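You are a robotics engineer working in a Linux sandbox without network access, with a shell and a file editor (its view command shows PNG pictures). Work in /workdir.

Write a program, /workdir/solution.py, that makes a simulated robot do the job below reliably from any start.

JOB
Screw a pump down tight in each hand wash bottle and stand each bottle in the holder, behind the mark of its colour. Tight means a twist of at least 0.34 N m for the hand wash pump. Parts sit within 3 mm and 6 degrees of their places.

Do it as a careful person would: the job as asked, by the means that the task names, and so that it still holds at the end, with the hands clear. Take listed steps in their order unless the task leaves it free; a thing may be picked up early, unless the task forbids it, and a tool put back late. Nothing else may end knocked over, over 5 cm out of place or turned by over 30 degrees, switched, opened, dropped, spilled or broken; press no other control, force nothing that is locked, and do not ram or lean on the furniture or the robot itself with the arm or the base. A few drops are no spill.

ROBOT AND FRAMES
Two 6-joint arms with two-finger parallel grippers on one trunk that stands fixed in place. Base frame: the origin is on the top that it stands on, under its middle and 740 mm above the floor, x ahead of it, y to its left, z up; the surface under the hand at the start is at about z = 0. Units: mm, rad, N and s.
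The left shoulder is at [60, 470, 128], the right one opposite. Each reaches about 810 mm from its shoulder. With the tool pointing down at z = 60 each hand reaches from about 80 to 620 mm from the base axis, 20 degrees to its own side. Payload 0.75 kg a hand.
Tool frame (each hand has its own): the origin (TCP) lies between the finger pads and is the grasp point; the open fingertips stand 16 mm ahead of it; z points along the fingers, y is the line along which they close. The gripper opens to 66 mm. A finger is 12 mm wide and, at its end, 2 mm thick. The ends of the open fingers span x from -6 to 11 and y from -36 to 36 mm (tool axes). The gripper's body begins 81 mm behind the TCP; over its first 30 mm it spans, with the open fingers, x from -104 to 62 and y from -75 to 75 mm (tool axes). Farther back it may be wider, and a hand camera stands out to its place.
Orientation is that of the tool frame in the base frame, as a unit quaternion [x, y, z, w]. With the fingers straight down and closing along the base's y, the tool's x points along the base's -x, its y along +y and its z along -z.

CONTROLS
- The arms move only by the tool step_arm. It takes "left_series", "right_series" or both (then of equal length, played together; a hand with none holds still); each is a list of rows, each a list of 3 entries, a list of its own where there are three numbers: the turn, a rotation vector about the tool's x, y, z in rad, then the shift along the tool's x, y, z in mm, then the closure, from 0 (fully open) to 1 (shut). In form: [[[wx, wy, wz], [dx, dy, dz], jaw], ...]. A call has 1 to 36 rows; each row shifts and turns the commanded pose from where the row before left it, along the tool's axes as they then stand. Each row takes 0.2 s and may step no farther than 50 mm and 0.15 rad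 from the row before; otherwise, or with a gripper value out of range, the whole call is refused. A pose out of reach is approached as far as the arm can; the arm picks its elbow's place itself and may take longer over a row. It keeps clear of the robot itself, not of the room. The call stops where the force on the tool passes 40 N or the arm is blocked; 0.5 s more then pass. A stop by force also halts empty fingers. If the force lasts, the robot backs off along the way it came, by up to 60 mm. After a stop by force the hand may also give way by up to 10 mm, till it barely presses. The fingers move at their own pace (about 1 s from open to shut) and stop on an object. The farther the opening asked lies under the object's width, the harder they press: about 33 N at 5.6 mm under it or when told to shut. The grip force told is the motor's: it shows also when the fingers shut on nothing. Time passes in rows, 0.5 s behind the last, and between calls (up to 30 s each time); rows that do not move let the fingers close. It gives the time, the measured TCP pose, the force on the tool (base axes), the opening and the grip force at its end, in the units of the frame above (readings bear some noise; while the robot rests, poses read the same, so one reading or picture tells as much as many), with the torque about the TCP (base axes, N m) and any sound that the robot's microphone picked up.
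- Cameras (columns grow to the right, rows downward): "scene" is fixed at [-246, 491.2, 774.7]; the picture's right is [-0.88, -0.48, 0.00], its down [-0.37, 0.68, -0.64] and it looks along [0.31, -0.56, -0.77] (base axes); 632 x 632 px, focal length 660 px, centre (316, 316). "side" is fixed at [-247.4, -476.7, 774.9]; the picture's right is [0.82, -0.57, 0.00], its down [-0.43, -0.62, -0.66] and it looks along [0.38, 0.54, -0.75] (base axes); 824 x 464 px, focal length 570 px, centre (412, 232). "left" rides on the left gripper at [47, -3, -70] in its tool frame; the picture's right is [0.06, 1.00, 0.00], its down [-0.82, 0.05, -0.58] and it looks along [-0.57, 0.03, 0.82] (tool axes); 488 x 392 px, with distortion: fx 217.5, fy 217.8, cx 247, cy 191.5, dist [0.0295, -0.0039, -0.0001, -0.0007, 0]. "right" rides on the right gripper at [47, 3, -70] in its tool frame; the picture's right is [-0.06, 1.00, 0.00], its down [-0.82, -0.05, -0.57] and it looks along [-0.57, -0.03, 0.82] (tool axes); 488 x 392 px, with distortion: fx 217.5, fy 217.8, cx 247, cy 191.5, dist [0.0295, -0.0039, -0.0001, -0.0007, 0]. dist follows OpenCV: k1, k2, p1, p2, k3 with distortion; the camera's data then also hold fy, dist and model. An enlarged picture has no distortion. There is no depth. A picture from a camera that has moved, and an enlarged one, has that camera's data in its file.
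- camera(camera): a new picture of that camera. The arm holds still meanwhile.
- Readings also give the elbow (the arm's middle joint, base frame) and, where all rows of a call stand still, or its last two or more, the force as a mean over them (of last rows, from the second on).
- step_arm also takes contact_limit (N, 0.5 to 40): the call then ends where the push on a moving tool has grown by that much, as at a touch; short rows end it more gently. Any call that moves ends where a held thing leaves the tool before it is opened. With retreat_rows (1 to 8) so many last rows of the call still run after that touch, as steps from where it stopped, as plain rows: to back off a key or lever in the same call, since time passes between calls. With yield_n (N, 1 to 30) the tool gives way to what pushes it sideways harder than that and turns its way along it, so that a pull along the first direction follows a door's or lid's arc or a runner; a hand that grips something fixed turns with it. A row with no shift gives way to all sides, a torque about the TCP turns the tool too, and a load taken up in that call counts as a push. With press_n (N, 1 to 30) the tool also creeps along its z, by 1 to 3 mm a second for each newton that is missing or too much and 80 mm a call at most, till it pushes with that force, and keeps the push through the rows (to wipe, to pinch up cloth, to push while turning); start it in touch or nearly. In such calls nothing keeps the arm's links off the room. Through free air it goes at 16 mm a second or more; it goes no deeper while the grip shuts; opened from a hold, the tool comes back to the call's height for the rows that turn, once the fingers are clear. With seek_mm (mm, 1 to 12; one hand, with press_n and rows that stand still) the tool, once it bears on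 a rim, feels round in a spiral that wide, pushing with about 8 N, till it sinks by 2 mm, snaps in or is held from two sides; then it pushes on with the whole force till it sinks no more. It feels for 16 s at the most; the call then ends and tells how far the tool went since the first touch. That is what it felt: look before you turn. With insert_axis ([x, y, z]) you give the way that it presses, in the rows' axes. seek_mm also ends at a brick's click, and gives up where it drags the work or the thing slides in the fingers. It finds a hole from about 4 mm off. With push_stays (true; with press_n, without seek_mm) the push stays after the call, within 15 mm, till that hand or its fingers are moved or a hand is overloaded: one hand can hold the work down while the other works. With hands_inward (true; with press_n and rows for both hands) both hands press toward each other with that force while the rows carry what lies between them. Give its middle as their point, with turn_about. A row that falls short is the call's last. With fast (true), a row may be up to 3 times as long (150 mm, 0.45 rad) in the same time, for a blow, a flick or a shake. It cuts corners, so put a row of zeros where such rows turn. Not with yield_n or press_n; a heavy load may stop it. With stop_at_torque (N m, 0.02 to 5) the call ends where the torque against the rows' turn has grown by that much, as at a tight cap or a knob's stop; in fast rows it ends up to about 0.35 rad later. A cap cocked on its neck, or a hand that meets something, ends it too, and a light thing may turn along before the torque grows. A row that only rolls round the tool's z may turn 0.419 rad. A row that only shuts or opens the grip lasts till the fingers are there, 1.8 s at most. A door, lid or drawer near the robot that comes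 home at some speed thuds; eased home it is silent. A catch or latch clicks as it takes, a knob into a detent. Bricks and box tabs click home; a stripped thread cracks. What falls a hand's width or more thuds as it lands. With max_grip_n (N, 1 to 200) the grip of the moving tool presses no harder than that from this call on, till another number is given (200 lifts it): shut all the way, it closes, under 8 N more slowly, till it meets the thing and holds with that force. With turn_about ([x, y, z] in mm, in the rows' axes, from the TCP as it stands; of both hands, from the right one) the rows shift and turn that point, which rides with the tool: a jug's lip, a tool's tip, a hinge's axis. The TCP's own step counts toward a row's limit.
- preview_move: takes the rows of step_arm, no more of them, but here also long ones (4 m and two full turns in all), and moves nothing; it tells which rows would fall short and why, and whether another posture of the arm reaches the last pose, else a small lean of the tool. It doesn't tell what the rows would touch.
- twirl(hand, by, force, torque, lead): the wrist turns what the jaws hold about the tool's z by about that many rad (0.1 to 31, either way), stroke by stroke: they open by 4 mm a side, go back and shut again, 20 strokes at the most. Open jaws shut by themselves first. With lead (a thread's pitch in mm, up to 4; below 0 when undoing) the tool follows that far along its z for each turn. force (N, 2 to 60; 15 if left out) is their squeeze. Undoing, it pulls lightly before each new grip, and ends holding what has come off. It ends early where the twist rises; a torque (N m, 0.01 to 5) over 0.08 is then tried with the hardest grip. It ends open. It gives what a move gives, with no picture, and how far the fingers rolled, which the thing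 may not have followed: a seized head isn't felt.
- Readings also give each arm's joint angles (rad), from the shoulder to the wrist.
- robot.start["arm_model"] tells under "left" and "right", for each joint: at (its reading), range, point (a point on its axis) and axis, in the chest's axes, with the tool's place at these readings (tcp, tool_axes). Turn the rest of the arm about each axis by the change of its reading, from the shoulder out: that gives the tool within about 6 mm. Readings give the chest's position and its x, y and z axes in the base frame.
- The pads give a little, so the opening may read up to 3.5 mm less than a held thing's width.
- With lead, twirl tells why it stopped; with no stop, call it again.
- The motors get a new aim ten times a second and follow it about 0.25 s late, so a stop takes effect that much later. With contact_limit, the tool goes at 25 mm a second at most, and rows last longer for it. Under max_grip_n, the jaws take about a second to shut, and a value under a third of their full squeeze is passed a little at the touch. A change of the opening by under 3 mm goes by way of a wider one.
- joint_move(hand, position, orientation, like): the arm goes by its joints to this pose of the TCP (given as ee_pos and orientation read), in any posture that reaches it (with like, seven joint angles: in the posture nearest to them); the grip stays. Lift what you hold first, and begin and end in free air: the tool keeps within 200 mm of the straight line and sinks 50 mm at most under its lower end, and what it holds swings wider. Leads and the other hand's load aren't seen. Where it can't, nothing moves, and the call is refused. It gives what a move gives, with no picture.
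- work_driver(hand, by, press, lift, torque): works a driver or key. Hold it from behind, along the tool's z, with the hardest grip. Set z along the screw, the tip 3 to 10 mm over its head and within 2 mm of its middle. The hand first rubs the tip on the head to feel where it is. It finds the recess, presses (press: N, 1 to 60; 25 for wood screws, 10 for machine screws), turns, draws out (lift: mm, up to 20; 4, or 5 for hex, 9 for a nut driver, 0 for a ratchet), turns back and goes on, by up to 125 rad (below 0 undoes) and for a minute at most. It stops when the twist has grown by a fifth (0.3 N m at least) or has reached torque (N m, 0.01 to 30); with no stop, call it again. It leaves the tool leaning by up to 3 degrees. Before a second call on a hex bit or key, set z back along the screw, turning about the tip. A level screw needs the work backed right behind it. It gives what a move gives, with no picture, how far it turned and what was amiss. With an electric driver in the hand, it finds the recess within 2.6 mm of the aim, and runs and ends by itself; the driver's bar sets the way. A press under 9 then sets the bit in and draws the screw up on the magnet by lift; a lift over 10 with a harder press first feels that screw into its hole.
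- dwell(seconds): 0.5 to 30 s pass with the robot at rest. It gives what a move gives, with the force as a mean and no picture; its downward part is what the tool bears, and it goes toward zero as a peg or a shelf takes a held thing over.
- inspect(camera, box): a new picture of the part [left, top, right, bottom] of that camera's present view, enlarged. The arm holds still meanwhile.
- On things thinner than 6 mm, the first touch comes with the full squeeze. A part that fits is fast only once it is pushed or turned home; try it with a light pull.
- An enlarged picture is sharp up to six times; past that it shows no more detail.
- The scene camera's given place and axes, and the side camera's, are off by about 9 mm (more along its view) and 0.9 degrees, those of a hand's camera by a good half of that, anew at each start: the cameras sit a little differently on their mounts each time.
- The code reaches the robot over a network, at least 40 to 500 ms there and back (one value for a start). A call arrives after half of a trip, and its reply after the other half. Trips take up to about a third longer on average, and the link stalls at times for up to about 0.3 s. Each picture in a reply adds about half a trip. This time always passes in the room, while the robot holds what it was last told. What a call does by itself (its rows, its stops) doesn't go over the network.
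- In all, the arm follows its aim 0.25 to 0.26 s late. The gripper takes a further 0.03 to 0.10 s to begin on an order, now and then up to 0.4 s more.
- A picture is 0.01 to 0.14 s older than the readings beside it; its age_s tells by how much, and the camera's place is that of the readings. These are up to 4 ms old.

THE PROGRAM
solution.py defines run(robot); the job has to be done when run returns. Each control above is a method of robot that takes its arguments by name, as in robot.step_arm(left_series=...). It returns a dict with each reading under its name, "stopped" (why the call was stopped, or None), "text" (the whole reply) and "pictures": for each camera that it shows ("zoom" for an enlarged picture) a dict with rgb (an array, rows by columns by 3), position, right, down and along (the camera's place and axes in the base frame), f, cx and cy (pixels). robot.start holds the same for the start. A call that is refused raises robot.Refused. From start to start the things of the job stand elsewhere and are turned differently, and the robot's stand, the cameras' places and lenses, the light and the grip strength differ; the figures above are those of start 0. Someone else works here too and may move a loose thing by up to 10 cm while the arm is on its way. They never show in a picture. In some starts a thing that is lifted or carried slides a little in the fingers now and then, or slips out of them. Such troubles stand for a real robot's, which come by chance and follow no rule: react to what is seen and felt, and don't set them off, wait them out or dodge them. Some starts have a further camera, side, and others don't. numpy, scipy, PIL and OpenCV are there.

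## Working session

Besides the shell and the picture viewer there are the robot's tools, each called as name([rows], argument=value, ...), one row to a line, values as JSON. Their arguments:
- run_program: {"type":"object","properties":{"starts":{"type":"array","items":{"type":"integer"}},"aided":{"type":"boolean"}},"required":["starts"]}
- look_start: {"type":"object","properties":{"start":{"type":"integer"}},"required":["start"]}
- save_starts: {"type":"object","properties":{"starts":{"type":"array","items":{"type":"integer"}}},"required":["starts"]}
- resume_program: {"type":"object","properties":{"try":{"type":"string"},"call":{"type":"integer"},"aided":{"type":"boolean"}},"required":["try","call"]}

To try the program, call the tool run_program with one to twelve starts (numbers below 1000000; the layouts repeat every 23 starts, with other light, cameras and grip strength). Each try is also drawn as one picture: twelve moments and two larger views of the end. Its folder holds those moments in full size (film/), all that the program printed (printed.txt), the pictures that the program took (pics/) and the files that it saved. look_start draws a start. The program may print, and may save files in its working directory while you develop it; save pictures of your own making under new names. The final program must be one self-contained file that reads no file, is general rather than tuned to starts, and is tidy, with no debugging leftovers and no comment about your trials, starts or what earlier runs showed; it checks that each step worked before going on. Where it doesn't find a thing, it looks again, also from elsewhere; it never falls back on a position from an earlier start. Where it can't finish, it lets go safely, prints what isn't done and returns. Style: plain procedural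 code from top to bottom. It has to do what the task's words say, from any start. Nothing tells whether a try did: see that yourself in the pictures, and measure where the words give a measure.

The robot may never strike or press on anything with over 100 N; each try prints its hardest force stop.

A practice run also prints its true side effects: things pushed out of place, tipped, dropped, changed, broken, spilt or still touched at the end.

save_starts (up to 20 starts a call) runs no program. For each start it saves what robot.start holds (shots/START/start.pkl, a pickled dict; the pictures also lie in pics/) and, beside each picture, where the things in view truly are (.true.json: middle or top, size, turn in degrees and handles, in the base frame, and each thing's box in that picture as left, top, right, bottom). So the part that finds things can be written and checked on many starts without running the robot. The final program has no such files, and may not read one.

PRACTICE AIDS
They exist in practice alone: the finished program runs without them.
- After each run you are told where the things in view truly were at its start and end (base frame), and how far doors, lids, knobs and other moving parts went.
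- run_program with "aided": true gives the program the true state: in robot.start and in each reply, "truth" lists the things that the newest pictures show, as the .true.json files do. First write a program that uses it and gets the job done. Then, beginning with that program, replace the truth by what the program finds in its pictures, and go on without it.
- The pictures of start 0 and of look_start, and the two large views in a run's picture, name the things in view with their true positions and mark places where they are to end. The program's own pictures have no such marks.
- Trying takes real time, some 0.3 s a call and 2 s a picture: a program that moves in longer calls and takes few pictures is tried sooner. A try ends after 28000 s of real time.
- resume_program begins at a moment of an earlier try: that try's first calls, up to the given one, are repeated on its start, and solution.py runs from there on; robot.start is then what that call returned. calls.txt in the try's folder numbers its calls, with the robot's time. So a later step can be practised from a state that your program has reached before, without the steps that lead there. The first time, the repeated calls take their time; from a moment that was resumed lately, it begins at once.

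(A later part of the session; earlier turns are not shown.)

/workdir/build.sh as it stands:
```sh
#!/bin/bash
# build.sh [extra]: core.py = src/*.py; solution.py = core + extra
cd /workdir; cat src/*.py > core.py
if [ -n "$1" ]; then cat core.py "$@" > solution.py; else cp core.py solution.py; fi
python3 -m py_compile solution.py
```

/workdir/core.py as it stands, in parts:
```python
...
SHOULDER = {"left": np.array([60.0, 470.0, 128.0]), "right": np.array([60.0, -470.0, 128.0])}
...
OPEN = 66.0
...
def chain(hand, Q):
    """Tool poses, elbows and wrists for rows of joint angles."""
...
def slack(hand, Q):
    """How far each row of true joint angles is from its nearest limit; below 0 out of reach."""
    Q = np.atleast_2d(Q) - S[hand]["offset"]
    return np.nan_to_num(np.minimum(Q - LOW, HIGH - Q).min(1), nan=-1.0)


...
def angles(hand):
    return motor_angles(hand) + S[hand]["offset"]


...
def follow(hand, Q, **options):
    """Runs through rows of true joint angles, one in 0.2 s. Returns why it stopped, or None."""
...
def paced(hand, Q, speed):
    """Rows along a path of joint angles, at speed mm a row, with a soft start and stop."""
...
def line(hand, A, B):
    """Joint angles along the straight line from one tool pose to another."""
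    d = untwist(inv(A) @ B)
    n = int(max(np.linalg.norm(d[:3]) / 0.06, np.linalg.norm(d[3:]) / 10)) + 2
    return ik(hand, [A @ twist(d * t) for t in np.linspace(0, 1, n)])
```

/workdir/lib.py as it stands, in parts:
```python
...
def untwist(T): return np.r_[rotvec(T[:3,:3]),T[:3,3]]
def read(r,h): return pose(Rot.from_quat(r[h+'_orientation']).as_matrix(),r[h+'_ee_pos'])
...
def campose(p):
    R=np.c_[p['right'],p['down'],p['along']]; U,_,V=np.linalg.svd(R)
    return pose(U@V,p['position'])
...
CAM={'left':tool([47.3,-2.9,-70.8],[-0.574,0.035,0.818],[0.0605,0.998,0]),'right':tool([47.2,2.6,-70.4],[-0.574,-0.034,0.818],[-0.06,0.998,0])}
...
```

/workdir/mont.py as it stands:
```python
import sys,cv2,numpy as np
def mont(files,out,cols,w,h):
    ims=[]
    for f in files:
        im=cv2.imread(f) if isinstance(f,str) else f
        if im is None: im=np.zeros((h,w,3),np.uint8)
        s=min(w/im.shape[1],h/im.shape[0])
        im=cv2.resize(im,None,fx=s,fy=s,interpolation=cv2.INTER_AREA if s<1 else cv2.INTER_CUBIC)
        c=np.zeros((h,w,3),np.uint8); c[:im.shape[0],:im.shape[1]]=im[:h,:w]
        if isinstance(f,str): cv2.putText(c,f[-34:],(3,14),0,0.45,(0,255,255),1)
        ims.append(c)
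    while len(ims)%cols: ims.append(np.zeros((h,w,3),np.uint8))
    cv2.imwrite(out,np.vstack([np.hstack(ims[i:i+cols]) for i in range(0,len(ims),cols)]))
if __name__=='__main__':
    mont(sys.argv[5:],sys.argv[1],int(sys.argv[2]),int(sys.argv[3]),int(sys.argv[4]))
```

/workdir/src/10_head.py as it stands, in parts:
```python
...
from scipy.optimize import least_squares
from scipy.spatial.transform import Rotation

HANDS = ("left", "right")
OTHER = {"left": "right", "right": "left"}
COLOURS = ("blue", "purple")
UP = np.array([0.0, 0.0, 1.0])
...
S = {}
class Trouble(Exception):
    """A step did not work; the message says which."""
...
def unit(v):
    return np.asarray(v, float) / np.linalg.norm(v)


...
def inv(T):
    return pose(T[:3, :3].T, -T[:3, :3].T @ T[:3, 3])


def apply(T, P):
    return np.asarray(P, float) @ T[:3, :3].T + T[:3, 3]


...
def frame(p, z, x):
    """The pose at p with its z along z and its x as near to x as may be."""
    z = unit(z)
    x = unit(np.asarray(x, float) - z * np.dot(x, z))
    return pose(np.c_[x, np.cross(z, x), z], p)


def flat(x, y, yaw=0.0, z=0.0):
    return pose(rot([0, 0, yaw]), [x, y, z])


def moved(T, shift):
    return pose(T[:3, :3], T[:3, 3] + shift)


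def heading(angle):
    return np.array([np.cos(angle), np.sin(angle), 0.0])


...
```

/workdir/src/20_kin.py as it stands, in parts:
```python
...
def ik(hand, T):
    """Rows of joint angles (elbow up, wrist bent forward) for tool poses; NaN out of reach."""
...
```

View /workdir/v/a.png

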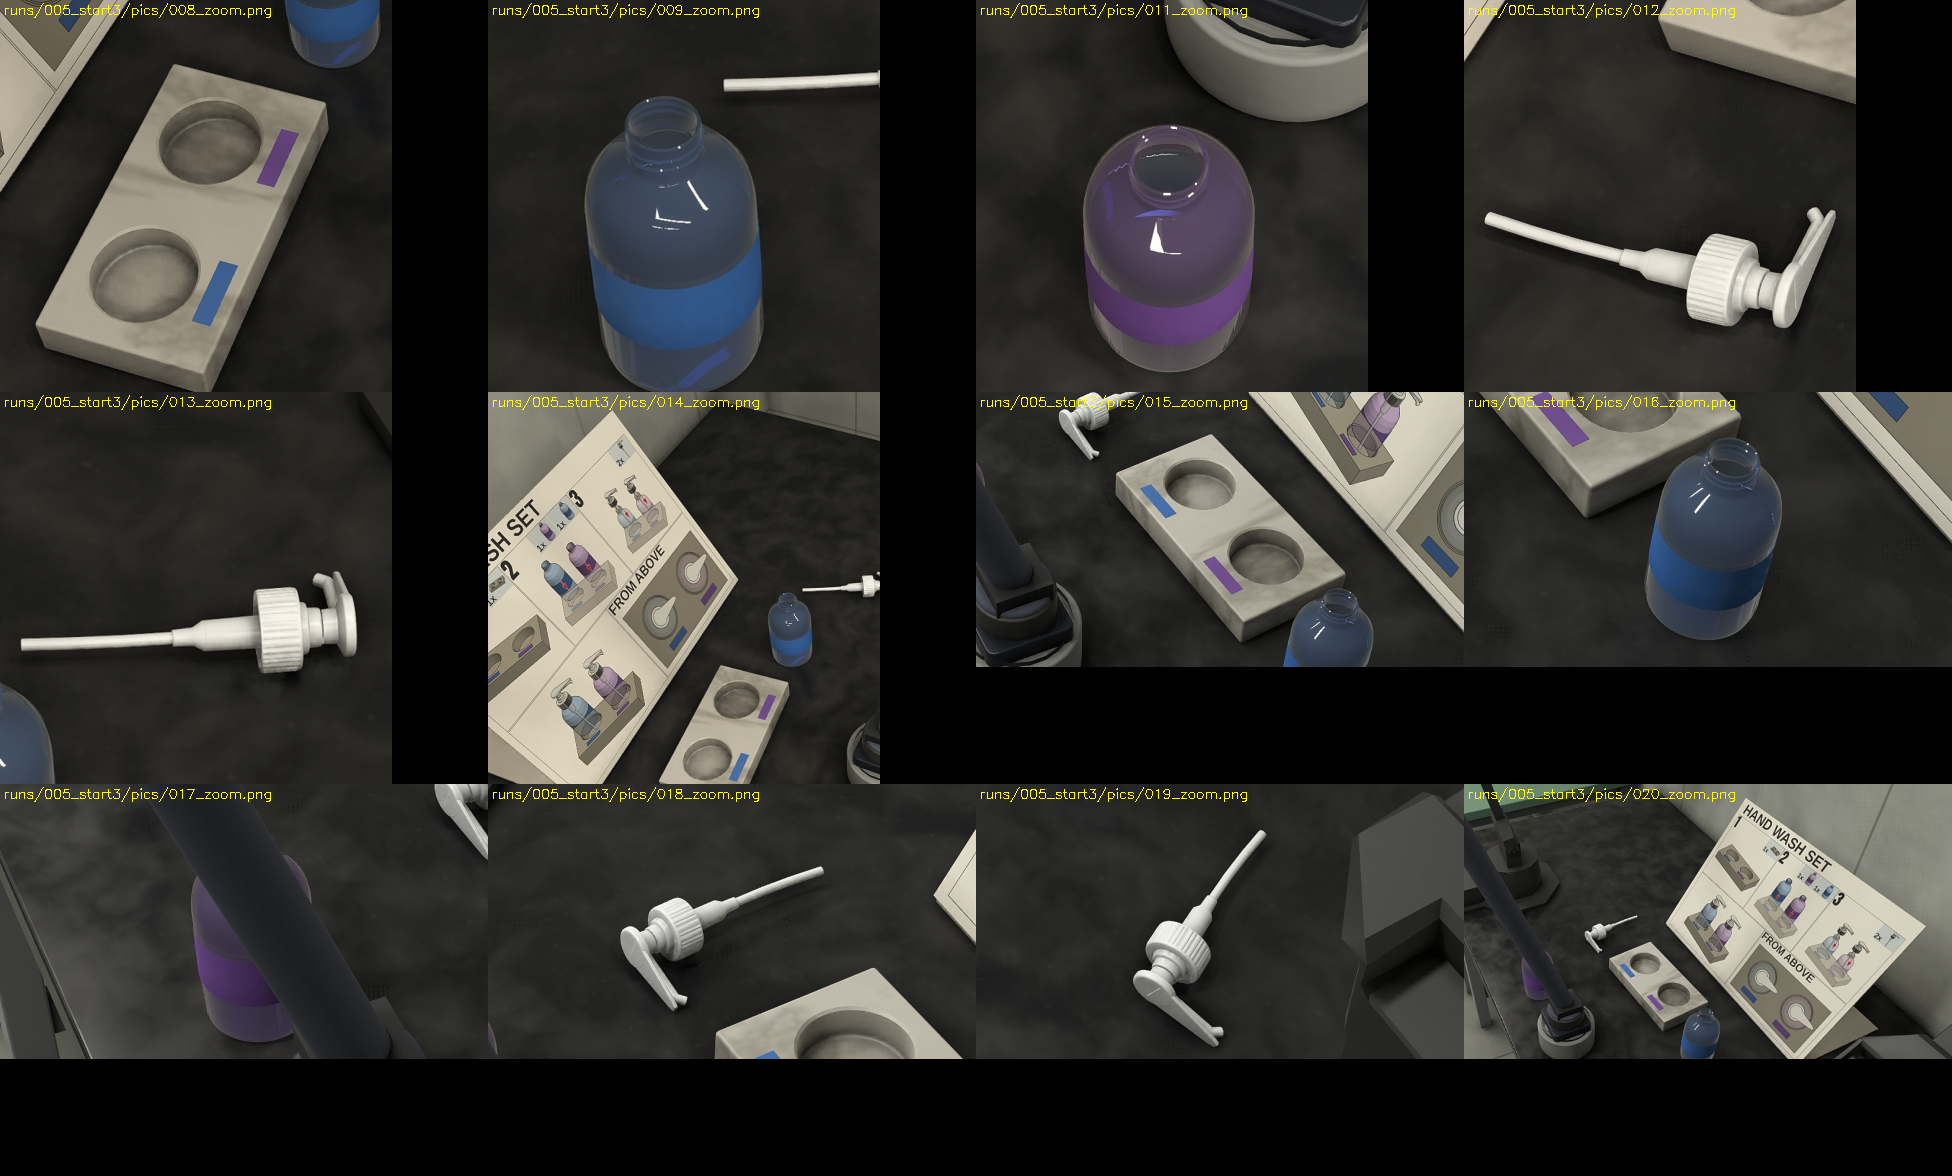

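```bash
cd /workdir && python3 - <<'E'
import pickle,numpy as np
s=pickle.load(open('shots/0/start.pkl','rb'))
print(s.keys()); print(s['arm_model']['left']['range']); print(s['text'][:3000] if 'text' in s else '')
import glob
for k in range(0,40,3):
    s=pickle.load(open(f'shots/{k}/start.pkl','rb'))
    print(k,s['left_ee_pos'],s['right_ee_pos'],s.get('chest position'),s['arm_model']['left']['point'][1],[ (c,round(p['f']),p['rgb'].shape[:2]) for c,p in s['pictures'].items()])
E
```

```text
dict_keys(['stopped', 'text', 'time_s', 'left_ee_pos', 'left_orientation', 'left_contact_force', 'left_torque', 'left_grip_width', 'left_grip_force', 'left_joint angles', 'left_elbow', 'right_ee_pos', 'right_orientation', 'right_contact_force', 'right_torque', 'right_grip_width', 'right_grip_force', 'right_joint angles', 'right_elbow', 'chest position', 'chest axes', 'pictures', 'arm_model'])
[[-3.05433, 3.05433], [-1.81514, 1.22173], [0.0, 0.0], [0.03491, 3.10669], [-3.05433, 3.05433], [-1.8326, 2.19911], [-3.05433, 3.05433]]
time_s: 0.0
left_ee_pos: [345.1, 74.7, 244.7]
left_orientation: [0.003, 1.0, 0.009, -0.007]
left_contact_force: [-0.5, -1.0, -0.1]
left_torque: [0.02, 0.02, 0.0]
left_grip_width: 65.9
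left_grip_force: 0.0
left_joint angles: [0.946, 0.541, 0.0, 0.726, 0.002, 1.897, 0.939]
left_elbow: [178.3, 306.6, 354.2]
right_ee_pos: [321.4, -145.6, 249.2]
right_orientation: [-0.003, 1.0, -0.008, -0.006]
right_contact_force: [-0.7, 0.4, 0.1]
right_torque: [-0.02, 0.04, 0.02]
right_grip_width: 66.0
right_grip_force: 0.0
right_joint angles: [0.892, 0.22, 0.0, 1.211, 0.0, 1.73, 0.887]
right_elbow: [139.3, -372.9, 408.9]
chest position: [-0.1, 0.1, 127.6]
chest axes: [[1.0, -0.0002, 0.0], [0.0002, 1.0, 0.0], [0.0, 0.0, 1.0]]
0 [345.1, 74.7, 244.7] [321.4, -145.6, 249.2] [-0.1, 0.1, 127.6] [60.0, 470.0, 0.0] [('scene', 660, (632, 632)), ('right', 218, (392, 488)), ('left', 218, (392, 488)), ('side', 570, (464, 824))]
3 [323.8, 141.3, 239.1] [318.0, -152.7, 272.9] [0.0, 0.1, 127.9] [60.0, 470.0, 0.0] [('scene', 651, (632, 632)), ('right', 218, (392, 488)), ('left', 218, (392, 488)), ('side', 610, (464, 824))]
6 [394.5, 468.8, 202.2] [309.0, -282.4, 338.8] [-0.1, 0.2, 128.0] [60.0, 470.0, 0.0] [('scene', 736, (632, 632)), ('right', 218, (392, 488)), ('left', 218, (392, 488)), ('side', 637, (464, 824))]
9 [336.6, 105.1, 214.6] [330.0, -120.9, 214.9] [-0.0, -0.1, 128.0] [60.0, 470.0, 0.0] [('scene', 706, (632, 632)), ('right', 218, (392, 488)), ('left', 218, (392, 488)), ('side', 637, (464, 824))]
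12 [371.3, 403.6, 263.5] [287.1, 6.5, 213.5] [-0.2, -0.1, 127.9] [60.0, 470.0, 0.0] [('scene', 634, (632, 632)), ('right', 218, (392, 488)), ('left', 218, (392, 488)), ('side', 637, (464, 824))]
15 [309.6, 403.7, 281.5] [395.2, -470.9, 202.2] [-0.1, -0.0, 127.9] [60.0, 470.0, 0.0] [('scene', 868, (632, 632)), ('right', 218, (392, 488)), ('left', 218, (392, 488)), ('side', 542, (464, 824))]
18 [351.0, 227.2, 215.9] [394.6, -468.2, 210.3] [0.1, 0.1, 127.9] [60.0, 470.0, 0.0] [('scene', 868, (632, 632)), ('right', 218, (392, 488)), ('left', 218, (392, 488)), ('side', 637, (464, 824))]
21 [440.8, 333.1, 215.1] [283.3, -43.1, 242.3] [-0.1, -0.0, 128.1] [60.0, 470.0, 0.0] [('scene', 697, (632, 632)), ('right', 218, (392, 488)), ('left', 218, (392, 488)), ('side', 637, (464, 824))]
24 [384.0, 282.3, 216.4] [284.7, -40.5, 262.5] [0.0, 0.2, 128.0] [60.0, 470.0, 0.0] [('scene', 688, (632, 632)), ('right', 218, (392, 488)), ('left', 218, (392, 488)), ('side', 637, (464, 824))]
27 [339.9, 319.0, 247.5] [286.8, -3.7, 213.6] [0.0, 0.0, 128.0] [60.0, 470.0, 0.0] [('scene', 714, (632, 632)), ('right', 218, (392, 488)), ('left', 218, (392, 488)), ('side', 637, (464, 824))]
30 [342.7, 486.5, 295.9] [394.7, -469.0, 201.9] [0.0, -0.0, 128.0] [60.0, 470.0, 0.0] [('scene', 808, (632, 632)), ('right', 218, (392, 488)), ('left', 218, (392, 488)), ('side', 637, (464, 824))]
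33 [332.5, 116.7, 214.9] [351.8, -223.7, 215.9] [-0.2, -0.1, 127.9] [60.0, 470.0, 0.0] [('scene', 773, (632, 632)), ('right', 218, (392, 488)), ('left', 218, (392, 488)), ('side', 622, (464, 824))]
36 [319.7, 345.5, 298.6] [394.4, -469.8, 201.9] [0.2, -0.1, 128.0] [60.0, 470.0, 0.0] [('scene', 814, (632, 632)), ('right', 218, (392, 488)), ('left', 218, (392, 488)), ('side', 592, (464, 824))]
39 [291.2, 201.3, 303.2] [336.3, -101.7, 215.6] [-0.0, 0.0, 128.1] [60.0, 470.0, 0.0] [('scene', 791, (632, 632)), ('right', 218, (392, 488)), ('left', 218, (392, 488)), ('side', 637, (464, 824))]
```

```bash
cd /workdir && sed -i 's/^from scipy.spatial.transform import Rotation/from scipy.sparse.csgraph import dijkstra\nfrom scipy.spatial.distance import cdist\nfrom scipy.spatial.transform import Rotation/' src/10_head.py && cat > src/40_room.py <<'E'
# ---------------------------------------------------------------- keeping clear

# Balls (x, y, z, radius) that cover the gripper's body, a bottle and a pump in their own frames.
# A bottle's frame is at its foot. A pump's is amid its collar, z to the head and x along the nozzle.
BALLS = {
    "gripper": [(x, y, -90, 20) for x in (-8, 10) for y in (-58, -29, 0, 29, 58)]
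    + [(52, 0, -86, 12), (48, 0, -100, 14), (0, 0, -125, 32), (0, 0, -165, 35), (0, 0, -200, 38),
       (-42, 0, -122, 20), (-80, 10, -122, 27), (-80, -10, -122, 27), (-98, 0, -126, 15)],
    "bottle": [(18 * np.cos(a), 18 * np.sin(a), 12, 12) for a in np.arange(6) * np.pi / 3]
    + [(0, 0, 36, 31), (0, 0, 66, 31), (0, 0, 100, 16)],
    "pump": [(0, 0, 0, 17), (0, 0, 22, 13), (18, 0, 25, 8), (36, 0, 23, 8), (0, 0, -22, 8),
             (0, 0, -38, 5), (1, 0, -53, 4), (2, 0, -68, 4), (3, 0, -83, 4), (4, 0, -97, 4)],
}
HOLDER_HALF = np.array([95.0, 50.0, 14.0])
LEAFLET_HALF = np.array([210.0, 97.0, 133.0])
LEAFLET_FACE = unit([0.0, -265.0, 160.0])


def kind(name):
    return name.split()[-1]


def placed(T, balls):
    balls = np.array(balls, float)
    return np.c_[apply(T, balls[:, :3]), balls[:, 3]]


def hand_balls(hand, opening):
    """The gripper and what it carries, in the tool's frame."""
    finger = [(1, 2, 11, 5), (1, 4, 0, 7), (1, 9, -14, 11), (-9, 14, -30, 11), (9, 14, -30, 11),
              (-16, 18, -46, 12), (16, 18, -46, 12), (-21, 20, -61, 12), (21, 20, -61, 12)]
    balls = [(x, side * (opening / 2 + y), z, r) for x, y, z, r in finger for side in (-1, 1)]
    loads = [placed(T, BALLS[kind(name)]) for name, T in S[hand]["load"].items()]
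    return np.vstack([balls, BALLS["gripper"], *loads])


def arm_balls(hand, Q, opening=OPEN):
    """Centres (for each row of joint angles) and radii of balls that cover an arm."""
    T, elbow, wrist = chain(hand, Q)
    balls = hand_balls(hand, opening)
    P = balls[:, :3] @ T[:, :3, :3].transpose(0, 2, 1) + T[:, None, :3, 3]
    upper = SHOULDER[hand] + np.linspace(0.5, 1, 4)[:, None] * (elbow - SHOULDER[hand])[:, None]
    fore = elbow[:, None] + np.linspace(0.1, 0.9, 7)[:, None] * (wrist - elbow)[:, None]
    return np.concatenate([P, upper, fore], 1), np.r_[balls[:, 3], [50] * 4, [36] * 7]


def beyond(D):
    """The distance from a solid, given how far points lie outside each pair of its faces."""
    return np.linalg.norm(np.maximum(D, 0), axis=-1) + np.minimum(D.max(-1), 0)


def room_gap(P, skip=()):
    """Distances of points from the wall, the robot's stand, the holder and the leaflet."""
    foot, mast = np.array([0.0, 0.0, 90.0]), np.array([-160.0, 0.0, 470.0])
    along = np.clip((P - foot) @ mast / (mast @ mast), 0, 1.3)
    gaps = [630 - P[..., 0], np.linalg.norm(P - foot - along[..., None] * mast, axis=-1) - 26]
    for centre, radius in ((0 * UP, 48), (SHOULDER["left"], 85), (SHOULDER["right"], 85)):
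        out = np.linalg.norm(P[..., :2] - centre[:2], axis=-1) - radius
        gaps.append(beyond(np.stack([out, P[..., 2] - 100], -1)))
    for name, half in (("holder", HOLDER_HALF), ("leaflet", LEAFLET_HALF)):
        if name in S["things"] and name not in skip:
            L = apply(inv(S["things"][name]), P)
            gap = beyond(np.abs(L - half[2] * UP) - half)
            if name == "leaflet":
                gap = np.maximum(gap, (L + [0, half[1], 0]) @ LEAFLET_FACE)
            gaps.append(gap)
    return np.min(gaps, 0)


def clearance(hand, Q, skip=(), opening=OPEN, other=None):
    """The arm's least distance from anything, for rows of joint angles.

    skip names things, "table" or "arm" (the other one) to leave out; other is where that arm is.
    """
    P, radii = arm_balls(hand, np.nan_to_num(Q), opening)
    gap = room_gap(P, skip)
    if "table" not in skip:
        gap = np.minimum(gap, P[..., 2])
    carried = [name for h in HANDS for name in S[h]["load"]]
    balls = [placed(T, BALLS[kind(name)]) for name, T in S["things"].items()
             if kind(name) in BALLS and name not in skip and name not in carried]
    if "arm" not in skip:
        centres, sizes = arm_balls(OTHER[hand], angles(OTHER[hand]) if other is None else other)
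        balls.append(np.c_[centres[0], sizes])
    if balls:
        balls = np.vstack(balls)
        near = (cdist(P.reshape(-1, 3), balls[:, :3]) - balls[:, 3]).min(1)
        gap = np.minimum(gap, near.reshape(gap.shape))
    return (gap - radii).min(1)


def route(hand, goal, margin=22.0, skip=()):
    """Corners of a path in joint space that keeps the margin, except near its two ends."""
    ends = np.array([angles(hand), goal])
    at_ends = clearance(hand, ends, skip) - 2

    def free(a, b):
        Q = np.linspace(a, b, int(np.abs(b - a).max() / 0.035) + 2)
        need = np.minimum(margin, (at_ends + 50 * cdist(Q, ends, "chebyshev")).min(1))
        return all((clearance(hand, Q[k::3], skip) >= need[k::3]).all() for k in range(min(3, len(Q))))

    if free(*ends):
        return ends
    random = S["random"]
    between = np.clip(random.uniform(-0.4, 1.4, (500, 1)), 0, 1)
    spread = random.normal(0, 1, (500, 6)) * random.uniform(0.05, 0.6, (500, 1))
    nodes = ends[0] + between * (ends[1] - ends[0]) + spread
    nodes = nodes[slack(hand, nodes) > 0]
    nodes = np.r_[ends, nodes[clearance(hand, nodes, skip) > margin][:110]]
    weight = [1, 1, 0.8, 0.5, 0.5, 0.3]
    cost, checked = cdist(nodes * weight, nodes * weight) + 0.1, set()
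    while True:
        length, before = dijkstra(cost, indices=0, return_predecessors=True)
        if np.isinf(length[1]):
            raise Trouble(f"the {hand} arm finds no free way")
        path = [1]
        while path[-1] != 0:
            path.append(before[path[-1]])
        for i, j in zip(path, path[1:]):
            if (i, j) not in checked and not free(nodes[i], nodes[j]):
                cost[i, j] = cost[j, i] = np.inf
                break
            checked.add((i, j))
        else:
            return nodes[path[::-1]]


def travel(hand, goal, speed=36, **options):
    """Takes the arm through free air to a row of joint angles."""
    corners = route(hand, goal, **options)
    stopped = follow(hand, np.vstack([paced(hand, leg, speed) for leg in zip(corners, corners[1:])]))
    if stopped:
        raise Trouble(f"the {hand} arm was stopped on its way: {stopped}")


E
./build.sh && cat > dev.py <<'E'
import json,pickle,sys,time
from core import *
import core
np.set_printoptions(precision=2,suppress=True,linewidth=170)
def truth_all(s):
    T={}
    for c in ('scene','side','left','right'):
        try: t=json.load(open(f'/workdir/shots/{s}/pics/000_{c}.true.json'))['things']
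        except Exception: continue
        for x in t: T[(x['name'],tuple(x['centre']))]=x
    return list(T.values())
def lying_pump(x):
    d=heading(np.radians(x['yaw']+90)); side=np.cross(d,UP)
    nx=np.cos(.3)*side-np.sin(.3)*UP
    return frame(np.array(x['centre'])-36*d-14.5*nx,-d,nx)
def things_of(tr):
    W={}
    b=sorted([x for x in tr if 'bottle' in x['name'] and 'holder' not in x['name']],key=lambda x:x['centre'][1])
    for x,c in zip(b,COLOURS): W[c+' bottle']=flat(*x['centre'][:2])
    for i,x in enumerate(sorted([x for x in tr if 'pump' in x['name']],key=lambda x:x['centre'][1])): W[('first','second')[i]+' pump']=lying_pump(x)
    for x in tr:
        for k in('holder','leaflet'):
            if k in x['name']: W[k]=flat(*x['centre'][:2],np.radians(x['yaw']))
    return W
def setup(s):
    st=pickle.load(open(f'/workdir/shots/{s}/start.pkl','rb'))
    S['now']=st; S['random']=np.random.default_rng(0)
    for h in HANDS: S[h]=dict(offset=np.zeros(6),load={},jaw=0,drag=np.zeros(6),trust=0)
    S['things']=things_of(truth_all(s))
    if 'leaflet' not in S['things']: S['things']['leaflet']=flat(450,130,-np.pi/2)
    return st
E
cat > t.py <<'E'
from dev import *
def side(B,az,tilt=0.235,z=52):
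    return frame(B[:3,3]+z*UP,np.cos(tilt)*heading(az)-np.sin(tilt)*UP,-UP)
for s in range(23):
    setup(s)
    for c in COLOURS:
        n=c+' bottle'; B=S['things'][n]; out=[]
        for h in HANDS:
            ok=[]
            for az in np.radians(np.arange(-180,180,10)):
                G=side(B,az); Q=line(h,moved(G,-55*heading(az)+15*UP),G)
                if slack(h,Q).min()<0.03: continue
                if clearance(h,Q,skip=(n,'arm','table')).min()<10: continue
                ok.append(int(round(np.degrees(az))))
            out.append(ok)
        print(s,c,B[:2,3],out)
E
python3 t.py
```

```text
0 blue [  36. -140.] [[], [-10, 0, 10, 20, 30, 40, 50, 140, 150, 160]]
0 purple [130. 126.] [[-160, -150, -140, -130, -120, -40, -30, -20, -10], []]
1 blue [184. -84.] [[], [20, 30, 40, 100, 110, 120, 130, 140, 150]]
1 purple [ 28. 134.] [[-150, -140, -50, -40, -30, -20, -10, 0], []]
2 blue [ 124. -102.] [[], [20, 30, 40, 50]]
2 purple [  3. 129.] [[-160, -150, -140, -60, -50, -40, -30, -20, -10, 0, 10], []]
3 blue [ 193. -127.] [[], [0, 10, 20, 30, 120, 130]]
3 purple [ -3. 130.] [[-170, -160, -140, -60, -50, -40, -30, -20, -10, 0, 10], []]
4 blue [ 143. -130.] [[-150, -140, -130], [-180, -170, 10, 20, 30, 40, 150, 160, 170]]
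4 purple [178. 231.] [[-140, -130, -120, -10], []]
5 blue [  21. -135.] [[], [-10, 0, 10, 20, 30, 40, 50, 60, 140, 150, 160, 170]]
5 purple [ 25. 102.] [[-180, -170, -160, -150, -140, -60, -50, -40, -30], []]
6 blue [  20. -141.] [[], [-10, 0, 10, 20, 30, 40, 50, 60]]
6 purple [188. 123.] [[-110, -100, -40, -30], []]
7 blue [68. 93.] [[], [140]]
7 purple [ 65. 215.] [[-150, -30, -20, -10, 0, 10, 20], []]
8 blue [  65. -139.] [[], [0, 10, 20, 30, 40, 50]]
8 purple [105. 128.] [[-160, -150, -140, -40, -30, -20, -10], []]
9 blue [  -4. -211.] [[-50], [-180, -170, -20, -10, 0, 10, 20, 30, 40, 50, 160, 170]]
9 purple [ 67. 181.] [[-180, -170, -160, -150, -40, -30, -20, -10, 0, 10, 20, 150, 160, 170], [140]]
10 blue [ 170. -152.] [[], [-10, 0, 10, 20, 30, 120, 130, 140, 150, 160]]
10 purple [ 15. 145.] [[-180, -60, -50, -40, -30, -20, -10, 0, 10], []]
11 blue [  51. -137.] [[], [0, 10, 20, 30, 40, 50, 130, 140]]
11 purple [150. 107.] [[-150, -140, -130, -120, -110, -40, -30, -20], []]
12 blue [  71. -144.] [[-150, -140], [-180, -170, -160, 0, 10, 20, 30, 40, 50, 150, 160, 170]]
12 purple [ 17. 196.] [[-180, -170, -160, -150, -50, -40, -30, -20, -10, 0, 10, 20, 30, 140, 150, 160, 170], [40, 130, 140]]
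13 blue [  68. -103.] [[-160], [-180, -170, -160, 20, 30, 40, 170]]
13 purple [156. 265.] [[-150, -140, -130, 0, 10, 20, 30, 40, 150], []]
14 blue [112. -96.] [[], [140]]
14 purple [ 58. 102.] [[-150, -140, -130, -120, -60, -50, -40, -30], []]
15 blue [   3. -124.] [[-170], [-170, -10, 0, 10, 20, 30, 40, 50, 60, 140]]
15 purple [ 20. 197.] [[-180, -170, -160, -150, -40, -30, -20, -10, 0, 10, 20, 30], [40]]
16 blue [ 135. -112.] [[], [20, 30, 40, 110, 150, 160]]
16 purple [ 68. 179.] [[-180, -170, -160, -150, -140, -40, -30, -20, -10, 0, 10, 20], [120]]
17 blue [  34. -206.] [[-140, -130], [-180, -170, -160, -150, -140, -30, -20, -10, 0, 10, 20, 30, 40, 150, 160, 170]]
17 purple [ 92. 151.] [[-150, -140, -130, -40, -30, -20, -10, 0], []]
18 blue [ 100. -147.] [[], [0, 10, 20, 30, 40]]
18 purple [189. 186.] [[-160, -150, -140, -130, -120, -110, -20, -10, 0, 10], []]
19 blue [ 145. -133.] [[], [10, 20, 30, 40, 110, 120, 130, 140, 150]]
19 purple [227. 174.] [[-110, -100, -20, -10], []]
20 blue [ 88. -99.] [[], [-180, -170, 30, 40, 50, 120, 150, 160, 170]]
20 purple [  5. 150.] [[-170, -160, -150, -140, -60, -50, -40, -30, -20, -10, 0, 10, 20], []]
21 blue [   0. -160.] [[-160, -150, -30], [-160, -150, -20, -10, 0, 10, 20, 30, 40, 50, 60, 150, 160, 170]]
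21 purple [ 18. 130.] [[-180, -170, -160, -150, -60, -50, -40, -30, -20, -10, 0, 10], []]
22 blue [ 118. -137.] [[], [0, 10, 20, 30]]
22 purple [ 23. 217.] [[-180, -170, -160, -40, -30, -20, -10, 0, 10, 20, 30, 170], []]
```

```bash
cd /workdir && cat > t.py <<'E'
from dev import *
def side(B,az,tilt=0.235,z=52):
    return frame(B[:3,3]+z*UP,np.cos(tilt)*heading(az)-np.sin(tilt)*UP,-UP)
for s in (8,3):
    setup(s); print({k:v[:2,3] for k,v in S['things'].items()})
    n='purple bottle'; B=S['things'][n]; h='right'
    for az in np.radians(np.arange(50,180,10)):
        G=side(B,az); Q=line(h,moved(G,-55*heading(az)+15*UP),G)
        al=list(S['things'])
        print(int(round(np.degrees(az))),Q[-1],'%.2f'%slack(h,Q).min(),{k:int(clearance(h,Q,skip=[x for x in al if x!=k]+['arm','table']).min()) for k in ['none','holder','leaflet','blue bottle','first pump']})
E
python3 t.py
```

```text
{'blue bottle': array([  65., -139.]), 'purple bottle': array([105., 128.]), 'first pump': array([  90.  , -261.15]), 'second pump': array([134.81, 270.7 ]), 'holder': array([184., -58.]), 'leaflet': array([386., -48.])}
50 [ 1.75  0.73  1.63 -1.93  0.92  2.4 ] 0.44 {'none': -59, 'holder': -59, 'leaflet': -59, 'blue bottle': -59, 'first pump': -59}
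60 [ 1.69  0.68  1.74 -2.21  0.81  2.56] 0.38 {'none': -44, 'holder': -44, 'leaflet': -44, 'blue bottle': -44, 'first pump': -44}
70 [ 1.62  0.64  1.82 -2.54  0.73  2.77] 0.19 {'none': -44, 'holder': -44, 'leaflet': -44, 'blue bottle': -44, 'first pump': -44}
80 [ 1.54  0.63  1.86 -2.92  0.69  3.  ] -0.03 {'none': -43, 'holder': -43, 'leaflet': -43, 'blue bottle': -43, 'first pump': -43}
90 [ 1.46  0.62  1.86  2.97  0.69 -3.04] -0.06 {'none': -20, 'holder': -20, 'leaflet': -20, 'blue bottle': -20, 'first pump': -20}
100 [ 1.38  0.64  1.83  2.59  0.72 -2.8 ] 0.16 {'none': 0, 'holder': -8, 'leaflet': 0, 'blue bottle': 0, 'first pump': 0}
110 [ 1.31  0.67  1.75  2.25  0.8  -2.59] 0.36 {'none': 16, 'holder': -16, 'leaflet': 16, 'blue bottle': 16, 'first pump': 16}
120 [ 1.25  0.72  1.65  1.96  0.9  -2.42] 0.45 {'none': 32, 'holder': -13, 'leaflet': 32, 'blue bottle': 32, 'first pump': 32}
130 [ 1.21  0.79  1.5   1.73  1.03 -2.28] 0.38 {'none': 50, 'holder': -11, 'leaflet': 37, 'blue bottle': 50, 'first pump': 50}
140 [ 1.18  0.87  1.32  1.55  1.18 -2.16] 0.30 {'none': 61, 'holder': -6, 'leaflet': 15, 'blue bottle': 61, 'first pump': 61}
150 [ 1.17  0.98  1.1   1.42  1.35 -2.05] 0.19 {'none': 53, 'holder': 4, 'leaflet': 0, 'blue bottle': 53, 'first pump': 53}
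160 [ 1.17  1.13  0.79  1.33  1.54 -1.93] 0.04 {'none': 40, 'holder': 14, 'leaflet': -9, 'blue bottle': 40, 'first pump': 40}
170 [1.17  nan  nan  nan  nan  nan] -1.00 {'none': 128, 'holder': 128, 'leaflet': 128, 'blue bottle': 128, 'first pump': 128}
{'blue bottle': array([ 193., -127.]), 'purple bottle': array([ -3., 130.]), 'first pump': array([ 136.71, -276.67]), 'second pump': array([166.14, 222.39]), 'holder': array([206.,  40.]), 'leaflet': array([421.,  -9.])}
50 [ 1.97  0.81  1.46 -1.7   1.06  2.24] 0.36 {'none': -40, 'holder': -40, 'leaflet': -40, 'blue bottle': -40, 'first pump': -40}
60 [ 1.93  0.74  1.61 -1.92  0.92  2.38] 0.43 {'none': -52, 'holder': -52, 'leaflet': -52, 'blue bottle': -52, 'first pump': -52}
70 [ 1.87  0.69  1.72 -2.19  0.81  2.55] 0.40 {'none': -51, 'holder': -51, 'leaflet': -51, 'blue bottle': -51, 'first pump': -51}
80 [ 1.8   0.65  1.8  -2.52  0.73  2.75] 0.20 {'none': -50, 'holder': -50, 'leaflet': -50, 'blue bottle': -50, 'first pump': -50}
90 [ 1.72  0.63  1.84 -2.9   0.68  2.99] -0.02 {'none': -57, 'holder': -57, 'leaflet': -57, 'blue bottle': -57, 'first pump': -57}
100 [ 1.64  0.63  1.85  2.98  0.68 -3.04] -0.07 {'none': -50, 'holder': -50, 'leaflet': -50, 'blue bottle': -50, 'first pump': -50}
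110 [ 1.56  0.65  1.81  2.6   0.72 -2.8 ] 0.16 {'none': -49, 'holder': -49, 'leaflet': -49, 'blue bottle': -49, 'first pump': -49}
120 [ 1.49  0.68  1.74  2.25  0.79 -2.59] 0.36 {'none': -52, 'holder': -52, 'leaflet': -52, 'blue bottle': -52, 'first pump': -52}
130 [ 1.43  0.73  1.63  1.97  0.9  -2.41] 0.44 {'none': -44, 'holder': -44, 'leaflet': -44, 'blue bottle': -44, 'first pump': -44}
140 [ 1.39  0.8   1.49  1.74  1.03 -2.27] 0.37 {'none': -28, 'holder': -28, 'leaflet': -28, 'blue bottle': -28, 'first pump': -28}
150 [ 1.36  0.88  1.31  1.56  1.18 -2.15] 0.29 {'none': -11, 'holder': -11, 'leaflet': -11, 'blue bottle': -11, 'first pump': -11}
160 [ 1.35  0.99  1.08  1.42  1.35 -2.04] 0.18 {'none': 5, 'holder': 1, 'leaflet': 5, 'blue bottle': 5, 'first pump': 5}
170 [ 1.35  1.14  0.77  1.33  1.54 -1.91] 0.02 {'none': 18, 'holder': -2, 'leaflet': 18, 'blue bottle': 18, 'first pump': 18}
```

```bash
cd /workdir && cat > t.py <<'E'
from dev import *
from mont import mont
def sides(XY,az,back=0,up=0,tilt=0.235,z=52):
    T=np.tile(frame([0,0,z+up]-back*heading(az),np.cos(tilt)*heading(az)-np.sin(tilt)*UP,-UP),(len(XY),1,1)); T[:,:2,3]+=XY; return T
XY=np.array([(x,y) for x in range(-60,400,15) for y in range(-390,391,15)],float)
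ims=[]
for s in range(23):
    setup(s)
    im=np.zeros((270,420,3),np.uint8)
    px=lambda p:(int(210-p[1]/2),int(230-p[0]/2))
    free=(room_gap(np.c_[XY,np.full(len(XY),20)])>45)
    cnt=np.zeros((2,len(XY)),int)
    for i,h in enumerate(HANDS):
        o=OTHER[h]
        top=np.ones(len(XY),bool)
        for z in(110,175):
            T=np.tile(frame([0,0,z],-UP,[-1,0,0]),(len(XY),1,1)); T[:,:2,3]+=XY
            q=ik(o,T); q[:,5]=0; top&=(slack(o,q)>0.1)&(q[:,2]>0.5)
            top&=room_gap(T[:,:3,3]+110*UP)>118
        k=np.where(top&free)[0]
        sk=['arm','table','blue bottle','purple bottle','first pump','second pump']
        for az in np.radians(np.arange(-180,180,10)):
            ok=k
            for b,u in((0,0),(50,25)):
                Q=ik(h,sides(XY[ok],az,b,u)); g=(slack(h,Q)>0.03)&(Q[:,2]>0.4); ok=ok[g]
                if len(ok): ok=ok[clearance(h,Q[g],skip=sk)>8]
                if not len(ok): break
            cnt[i,ok]+=1
    for p,a,b in zip(XY,*cnt):
        if a+b: cv2.circle(im,px(p),3,(0,min(255,80+40*int(a)) if a else 0,min(255,80+40*int(b)) if b else 0),-1)
    for n,T in S['things'].items():
        if kind(n) in BALLS:
            for b in placed(T,BALLS[kind(n)]): cv2.circle(im,px(b),int(b[3]/2),(255,255,255),1)
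        else:
            hf=HOLDER_HALF if n=='holder' else LEAFLET_HALF
            cv2.polylines(im,[np.array([px(apply(T,hf*[a,b,0])) for a,b in((1,1),(1,-1),(-1,-1),(-1,1))])],True,(255,255,0))
    cv2.circle(im,px((0,0)),24,(128,128,128),-1); cv2.putText(im,str(s),(3,265),0,.6,(0,255,255)); cv2.rectangle(im,(0,0),(419,269),(90,90,90))
    ims.append(im)
mont(ims,'v/a.png',4,420,270)
E
time python3 t.py
```

```text
real	0m16.777s
user	0m16.677s
sys	0m0.249s
```

View /workdir/v/a.png

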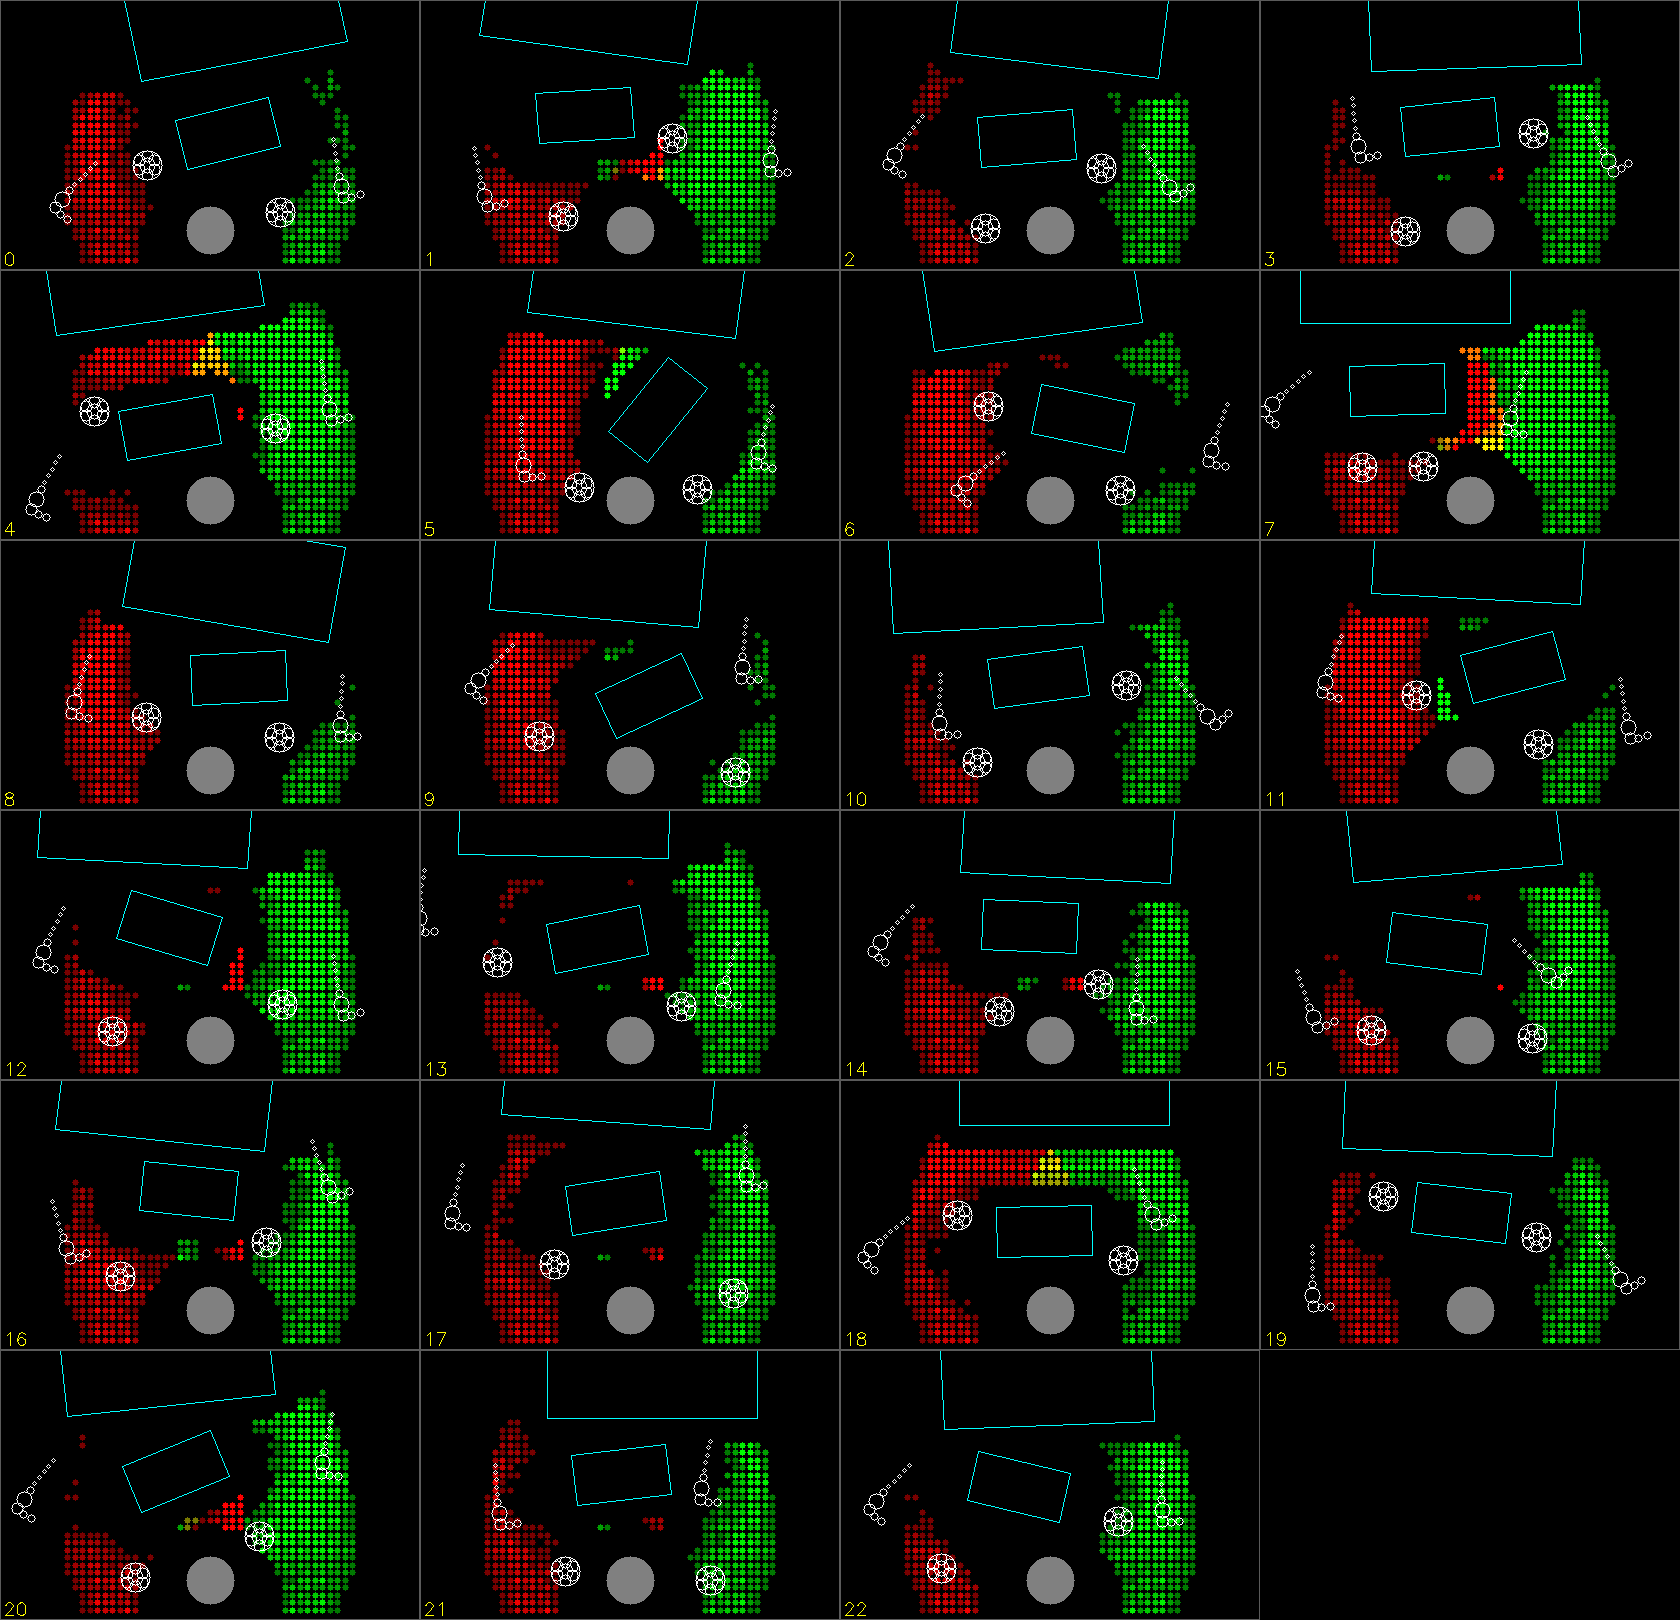

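```bash
cd /workdir && cat runs/005_start3/pics/000_side.json; echo; cat runs/005_start3/pics/016_zoom.json; echo; cat runs/005_start3/pics/000_left.json; echo; cat runs/005_start3/pics/009_zoom.json; echo; cat runs/005_start3/calls.txt | head -30; python3 - <<'E'
import pickle
s=pickle.load(open('/workdir/shots/3/start.pkl','rb'))
print({k:v for k,v in s['pictures']['left'].items() if k!='rgb'})
print({k:v for k,v in s['pictures']['scene'].items() if k!='rgb'})
import sys; sys.path.insert(0,'/workdir')
from lib import *
for k in range(0,40,5):
    s=pickle.load(open(f'/workdir/shots/{k}/start.pkl','rb'))
    for h in HANDS: print(k,h,untwist(inv(CAM[h])@inv(read(s,h))@campose(s['pictures'][h]))*[57,57,57,1,1,1],s['pictures'][h]['f'],s['pictures'][h]['cx'],s['pictures'][h]['cy'])
E
```

```text
{"position": [-209.6, -560.1, 782.0], "right": [0.9126, -0.4088, 0.0], "down": [-0.2954, -0.6595, -0.6912], "along": [0.2825, 0.6308, -0.7227], "f": 609.8, "cx": 412.0, "cy": 232.0, "age_s": 0.099}
{"position": [-209.6, -560.1, 782.0], "right": [0.9126, -0.4088, 0.0], "down": [-0.2954, -0.6595, -0.6912], "along": [0.2825, 0.6308, -0.7227], "f": 3143.7, "cx": -242.8, "cy": -103.1, "age_s": 0.071}
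{"position": [277.0, 137.2, 310.7], "right": [-0.0556, 0.9983, 0.0169], "down": [0.8238, 0.0363, 0.5659], "along": [0.5643, 0.0454, -0.8243], "f": 217.5, "cx": 247.0, "cy": 191.5, "fy": 217.8, "dist": [0.0295, -0.0039, -0.0001, -0.0007, 0], "model": "radial", "age_s": 0.022}
{"position": [-143.8, 464.5, 823.2], "right": [-0.9166, -0.3998, 0.0], "down": [-0.3179, 0.7288, -0.6065], "along": [0.2425, -0.5559, -0.7951], "f": 4786.9, "cx": 661.4, "cy": 661.4, "age_s": 0.107}
1 1.4 s step_arm
2 2.9 s step_arm
3 5.8 s step_arm
4 7.3 s step_arm
5 8.7 s step_arm
6 10.2 s step_arm
7 10.6 s inspect
8 11.2 s inspect
9 11.7 s inspect
10 12.2 s inspect
11 12.8 s inspect
12 13.3 s inspect
13 13.9 s inspect
14 14.4 s inspect
15 15.0 s inspect
16 15.5 s inspect
17 16.0 s inspect
18 16.6 s inspect
{'position': array([277. , 137.2, 310.7]), 'right': array([-0.0556,  0.9983,  0.0169]), 'down': array([0.8238, 0.0363, 0.5659]), 'along': array([ 0.5643,  0.0454, -0.8243]), 'f': 217.5, 'cx': 247.0, 'cy': 191.5, 'fy': 217.8, 'dist': array([ 0.0295, -0.0039, -0.0001, -0.0007,  0.    ]), 'model': 'radial', 'age_s': 0.022}
{'position': array([-143.8,  464.5,  823.2]), 'right': array([-0.9166, -0.3998,  0.    ]), 'down': array([-0.3179,  0.7288, -0.6065]), 'along': array([ 0.2425, -0.5559, -0.7951]), 'f': 651.4, 'cx': 316.0, 'cy': 316.0, 'age_s': 0.091}
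0 left [ 0.04  0.   -0.   -0.41  0.04  0.13] 217.5 247.0 191.5
0 right [ 0.1   0.04  0.   -0.04  0.25 -0.06] 217.5 247.0 191.5
5 left [-0.01  0.06  0.12 -0.24 -0.18 -0.14] 217.5 247.0 191.5
5 right [-0.1  -0.11  0.    0.08  0.26  0.32] 217.5 247.0 191.5
10 left [ 0.09 -0.1  -0.02  0.39  0.29  0.2 ] 217.5 247.0 191.5
10 right [ 0.06 -0.06  0.05  0.58 -0.17  0.  ] 217.5 247.0 191.5
15 left [ 0.06 -0.02 -0.06 -0.13  0.33  0.26] 217.5 247.0 191.5
15 right [ 0.04  0.01 -0.02  0.13  0.48  0.36] 217.5 247.0 191.5
20 left [ 0.01  0.01  0.09 -0.04 -0.06  0.1 ] 217.5 247.0 191.5
20 right [-0.    0.08  0.14 -0.14  0.53  1.32] 217.5 247.0 191.5
25 left [ 0.01  0.02 -0.1   0.16 -0.12 -0.32] 217.5 247.0 191.5
25 right [ 0.11  0.09 -0.06 -0.19 -0.81 -0.54] 217.5 247.0 191.5
30 left [-0.09  0.02  0.08 -0.08  0.01  0.28] 217.5 247.0 191.5
30 right [0.1  0.12 0.07 0.06 0.43 0.33] 217.5 247.0 191.5
35 left [-0.08  0.04 -0.03 -0.1   0.49  0.22] 217.5 247.0 191.5
35 right [-0.07  0.06 -0.05  0.68 -0.04  0.32] 217.5 247.0 191.5
```

```bash
cd /workdir && cat > t.py <<'E'
from dev import *
from mont import mont
import lib
ims=[]
for s in range(0,40):
    st=setup(s)
    for cam in('scene','side'):
        p=st['pictures'][cam]; tr=json.load(open(f'shots/{s}/pics/000_{cam}.true.json'))['things']
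        for x in tr:
            if x['name']=='hand wash bottle' and s%2==(cam=='side'):
                l,t,r,b=x['box']; c=((l+r)//2,(t+b)//2); h=int(max(r-l,b-t)*.7)
                im=cv2.getRectSubPix(p['rgb'],(2*h,2*h),c); ims.append(cv2.resize(im[...,::-1],(120,120)))
mont(ims,'v/a.png',14,120,120)
E
python3 t.py; python3 - <<'E'
import pickle,sys
sys.path.insert(0,'/workdir')
from mont import mont
ims=[]
for st in(10,17,1,8):
    s,data=pickle.load(open(f'/workdir/runs/009_start{st}/cal.pkl','rb'))
    ims+=[d['p']['rgb'][...,::-1] for d in data[3::19]]
mont(ims[:12],'/workdir/v/b.png',4,488,392)
E
```

```text
(no output)
```

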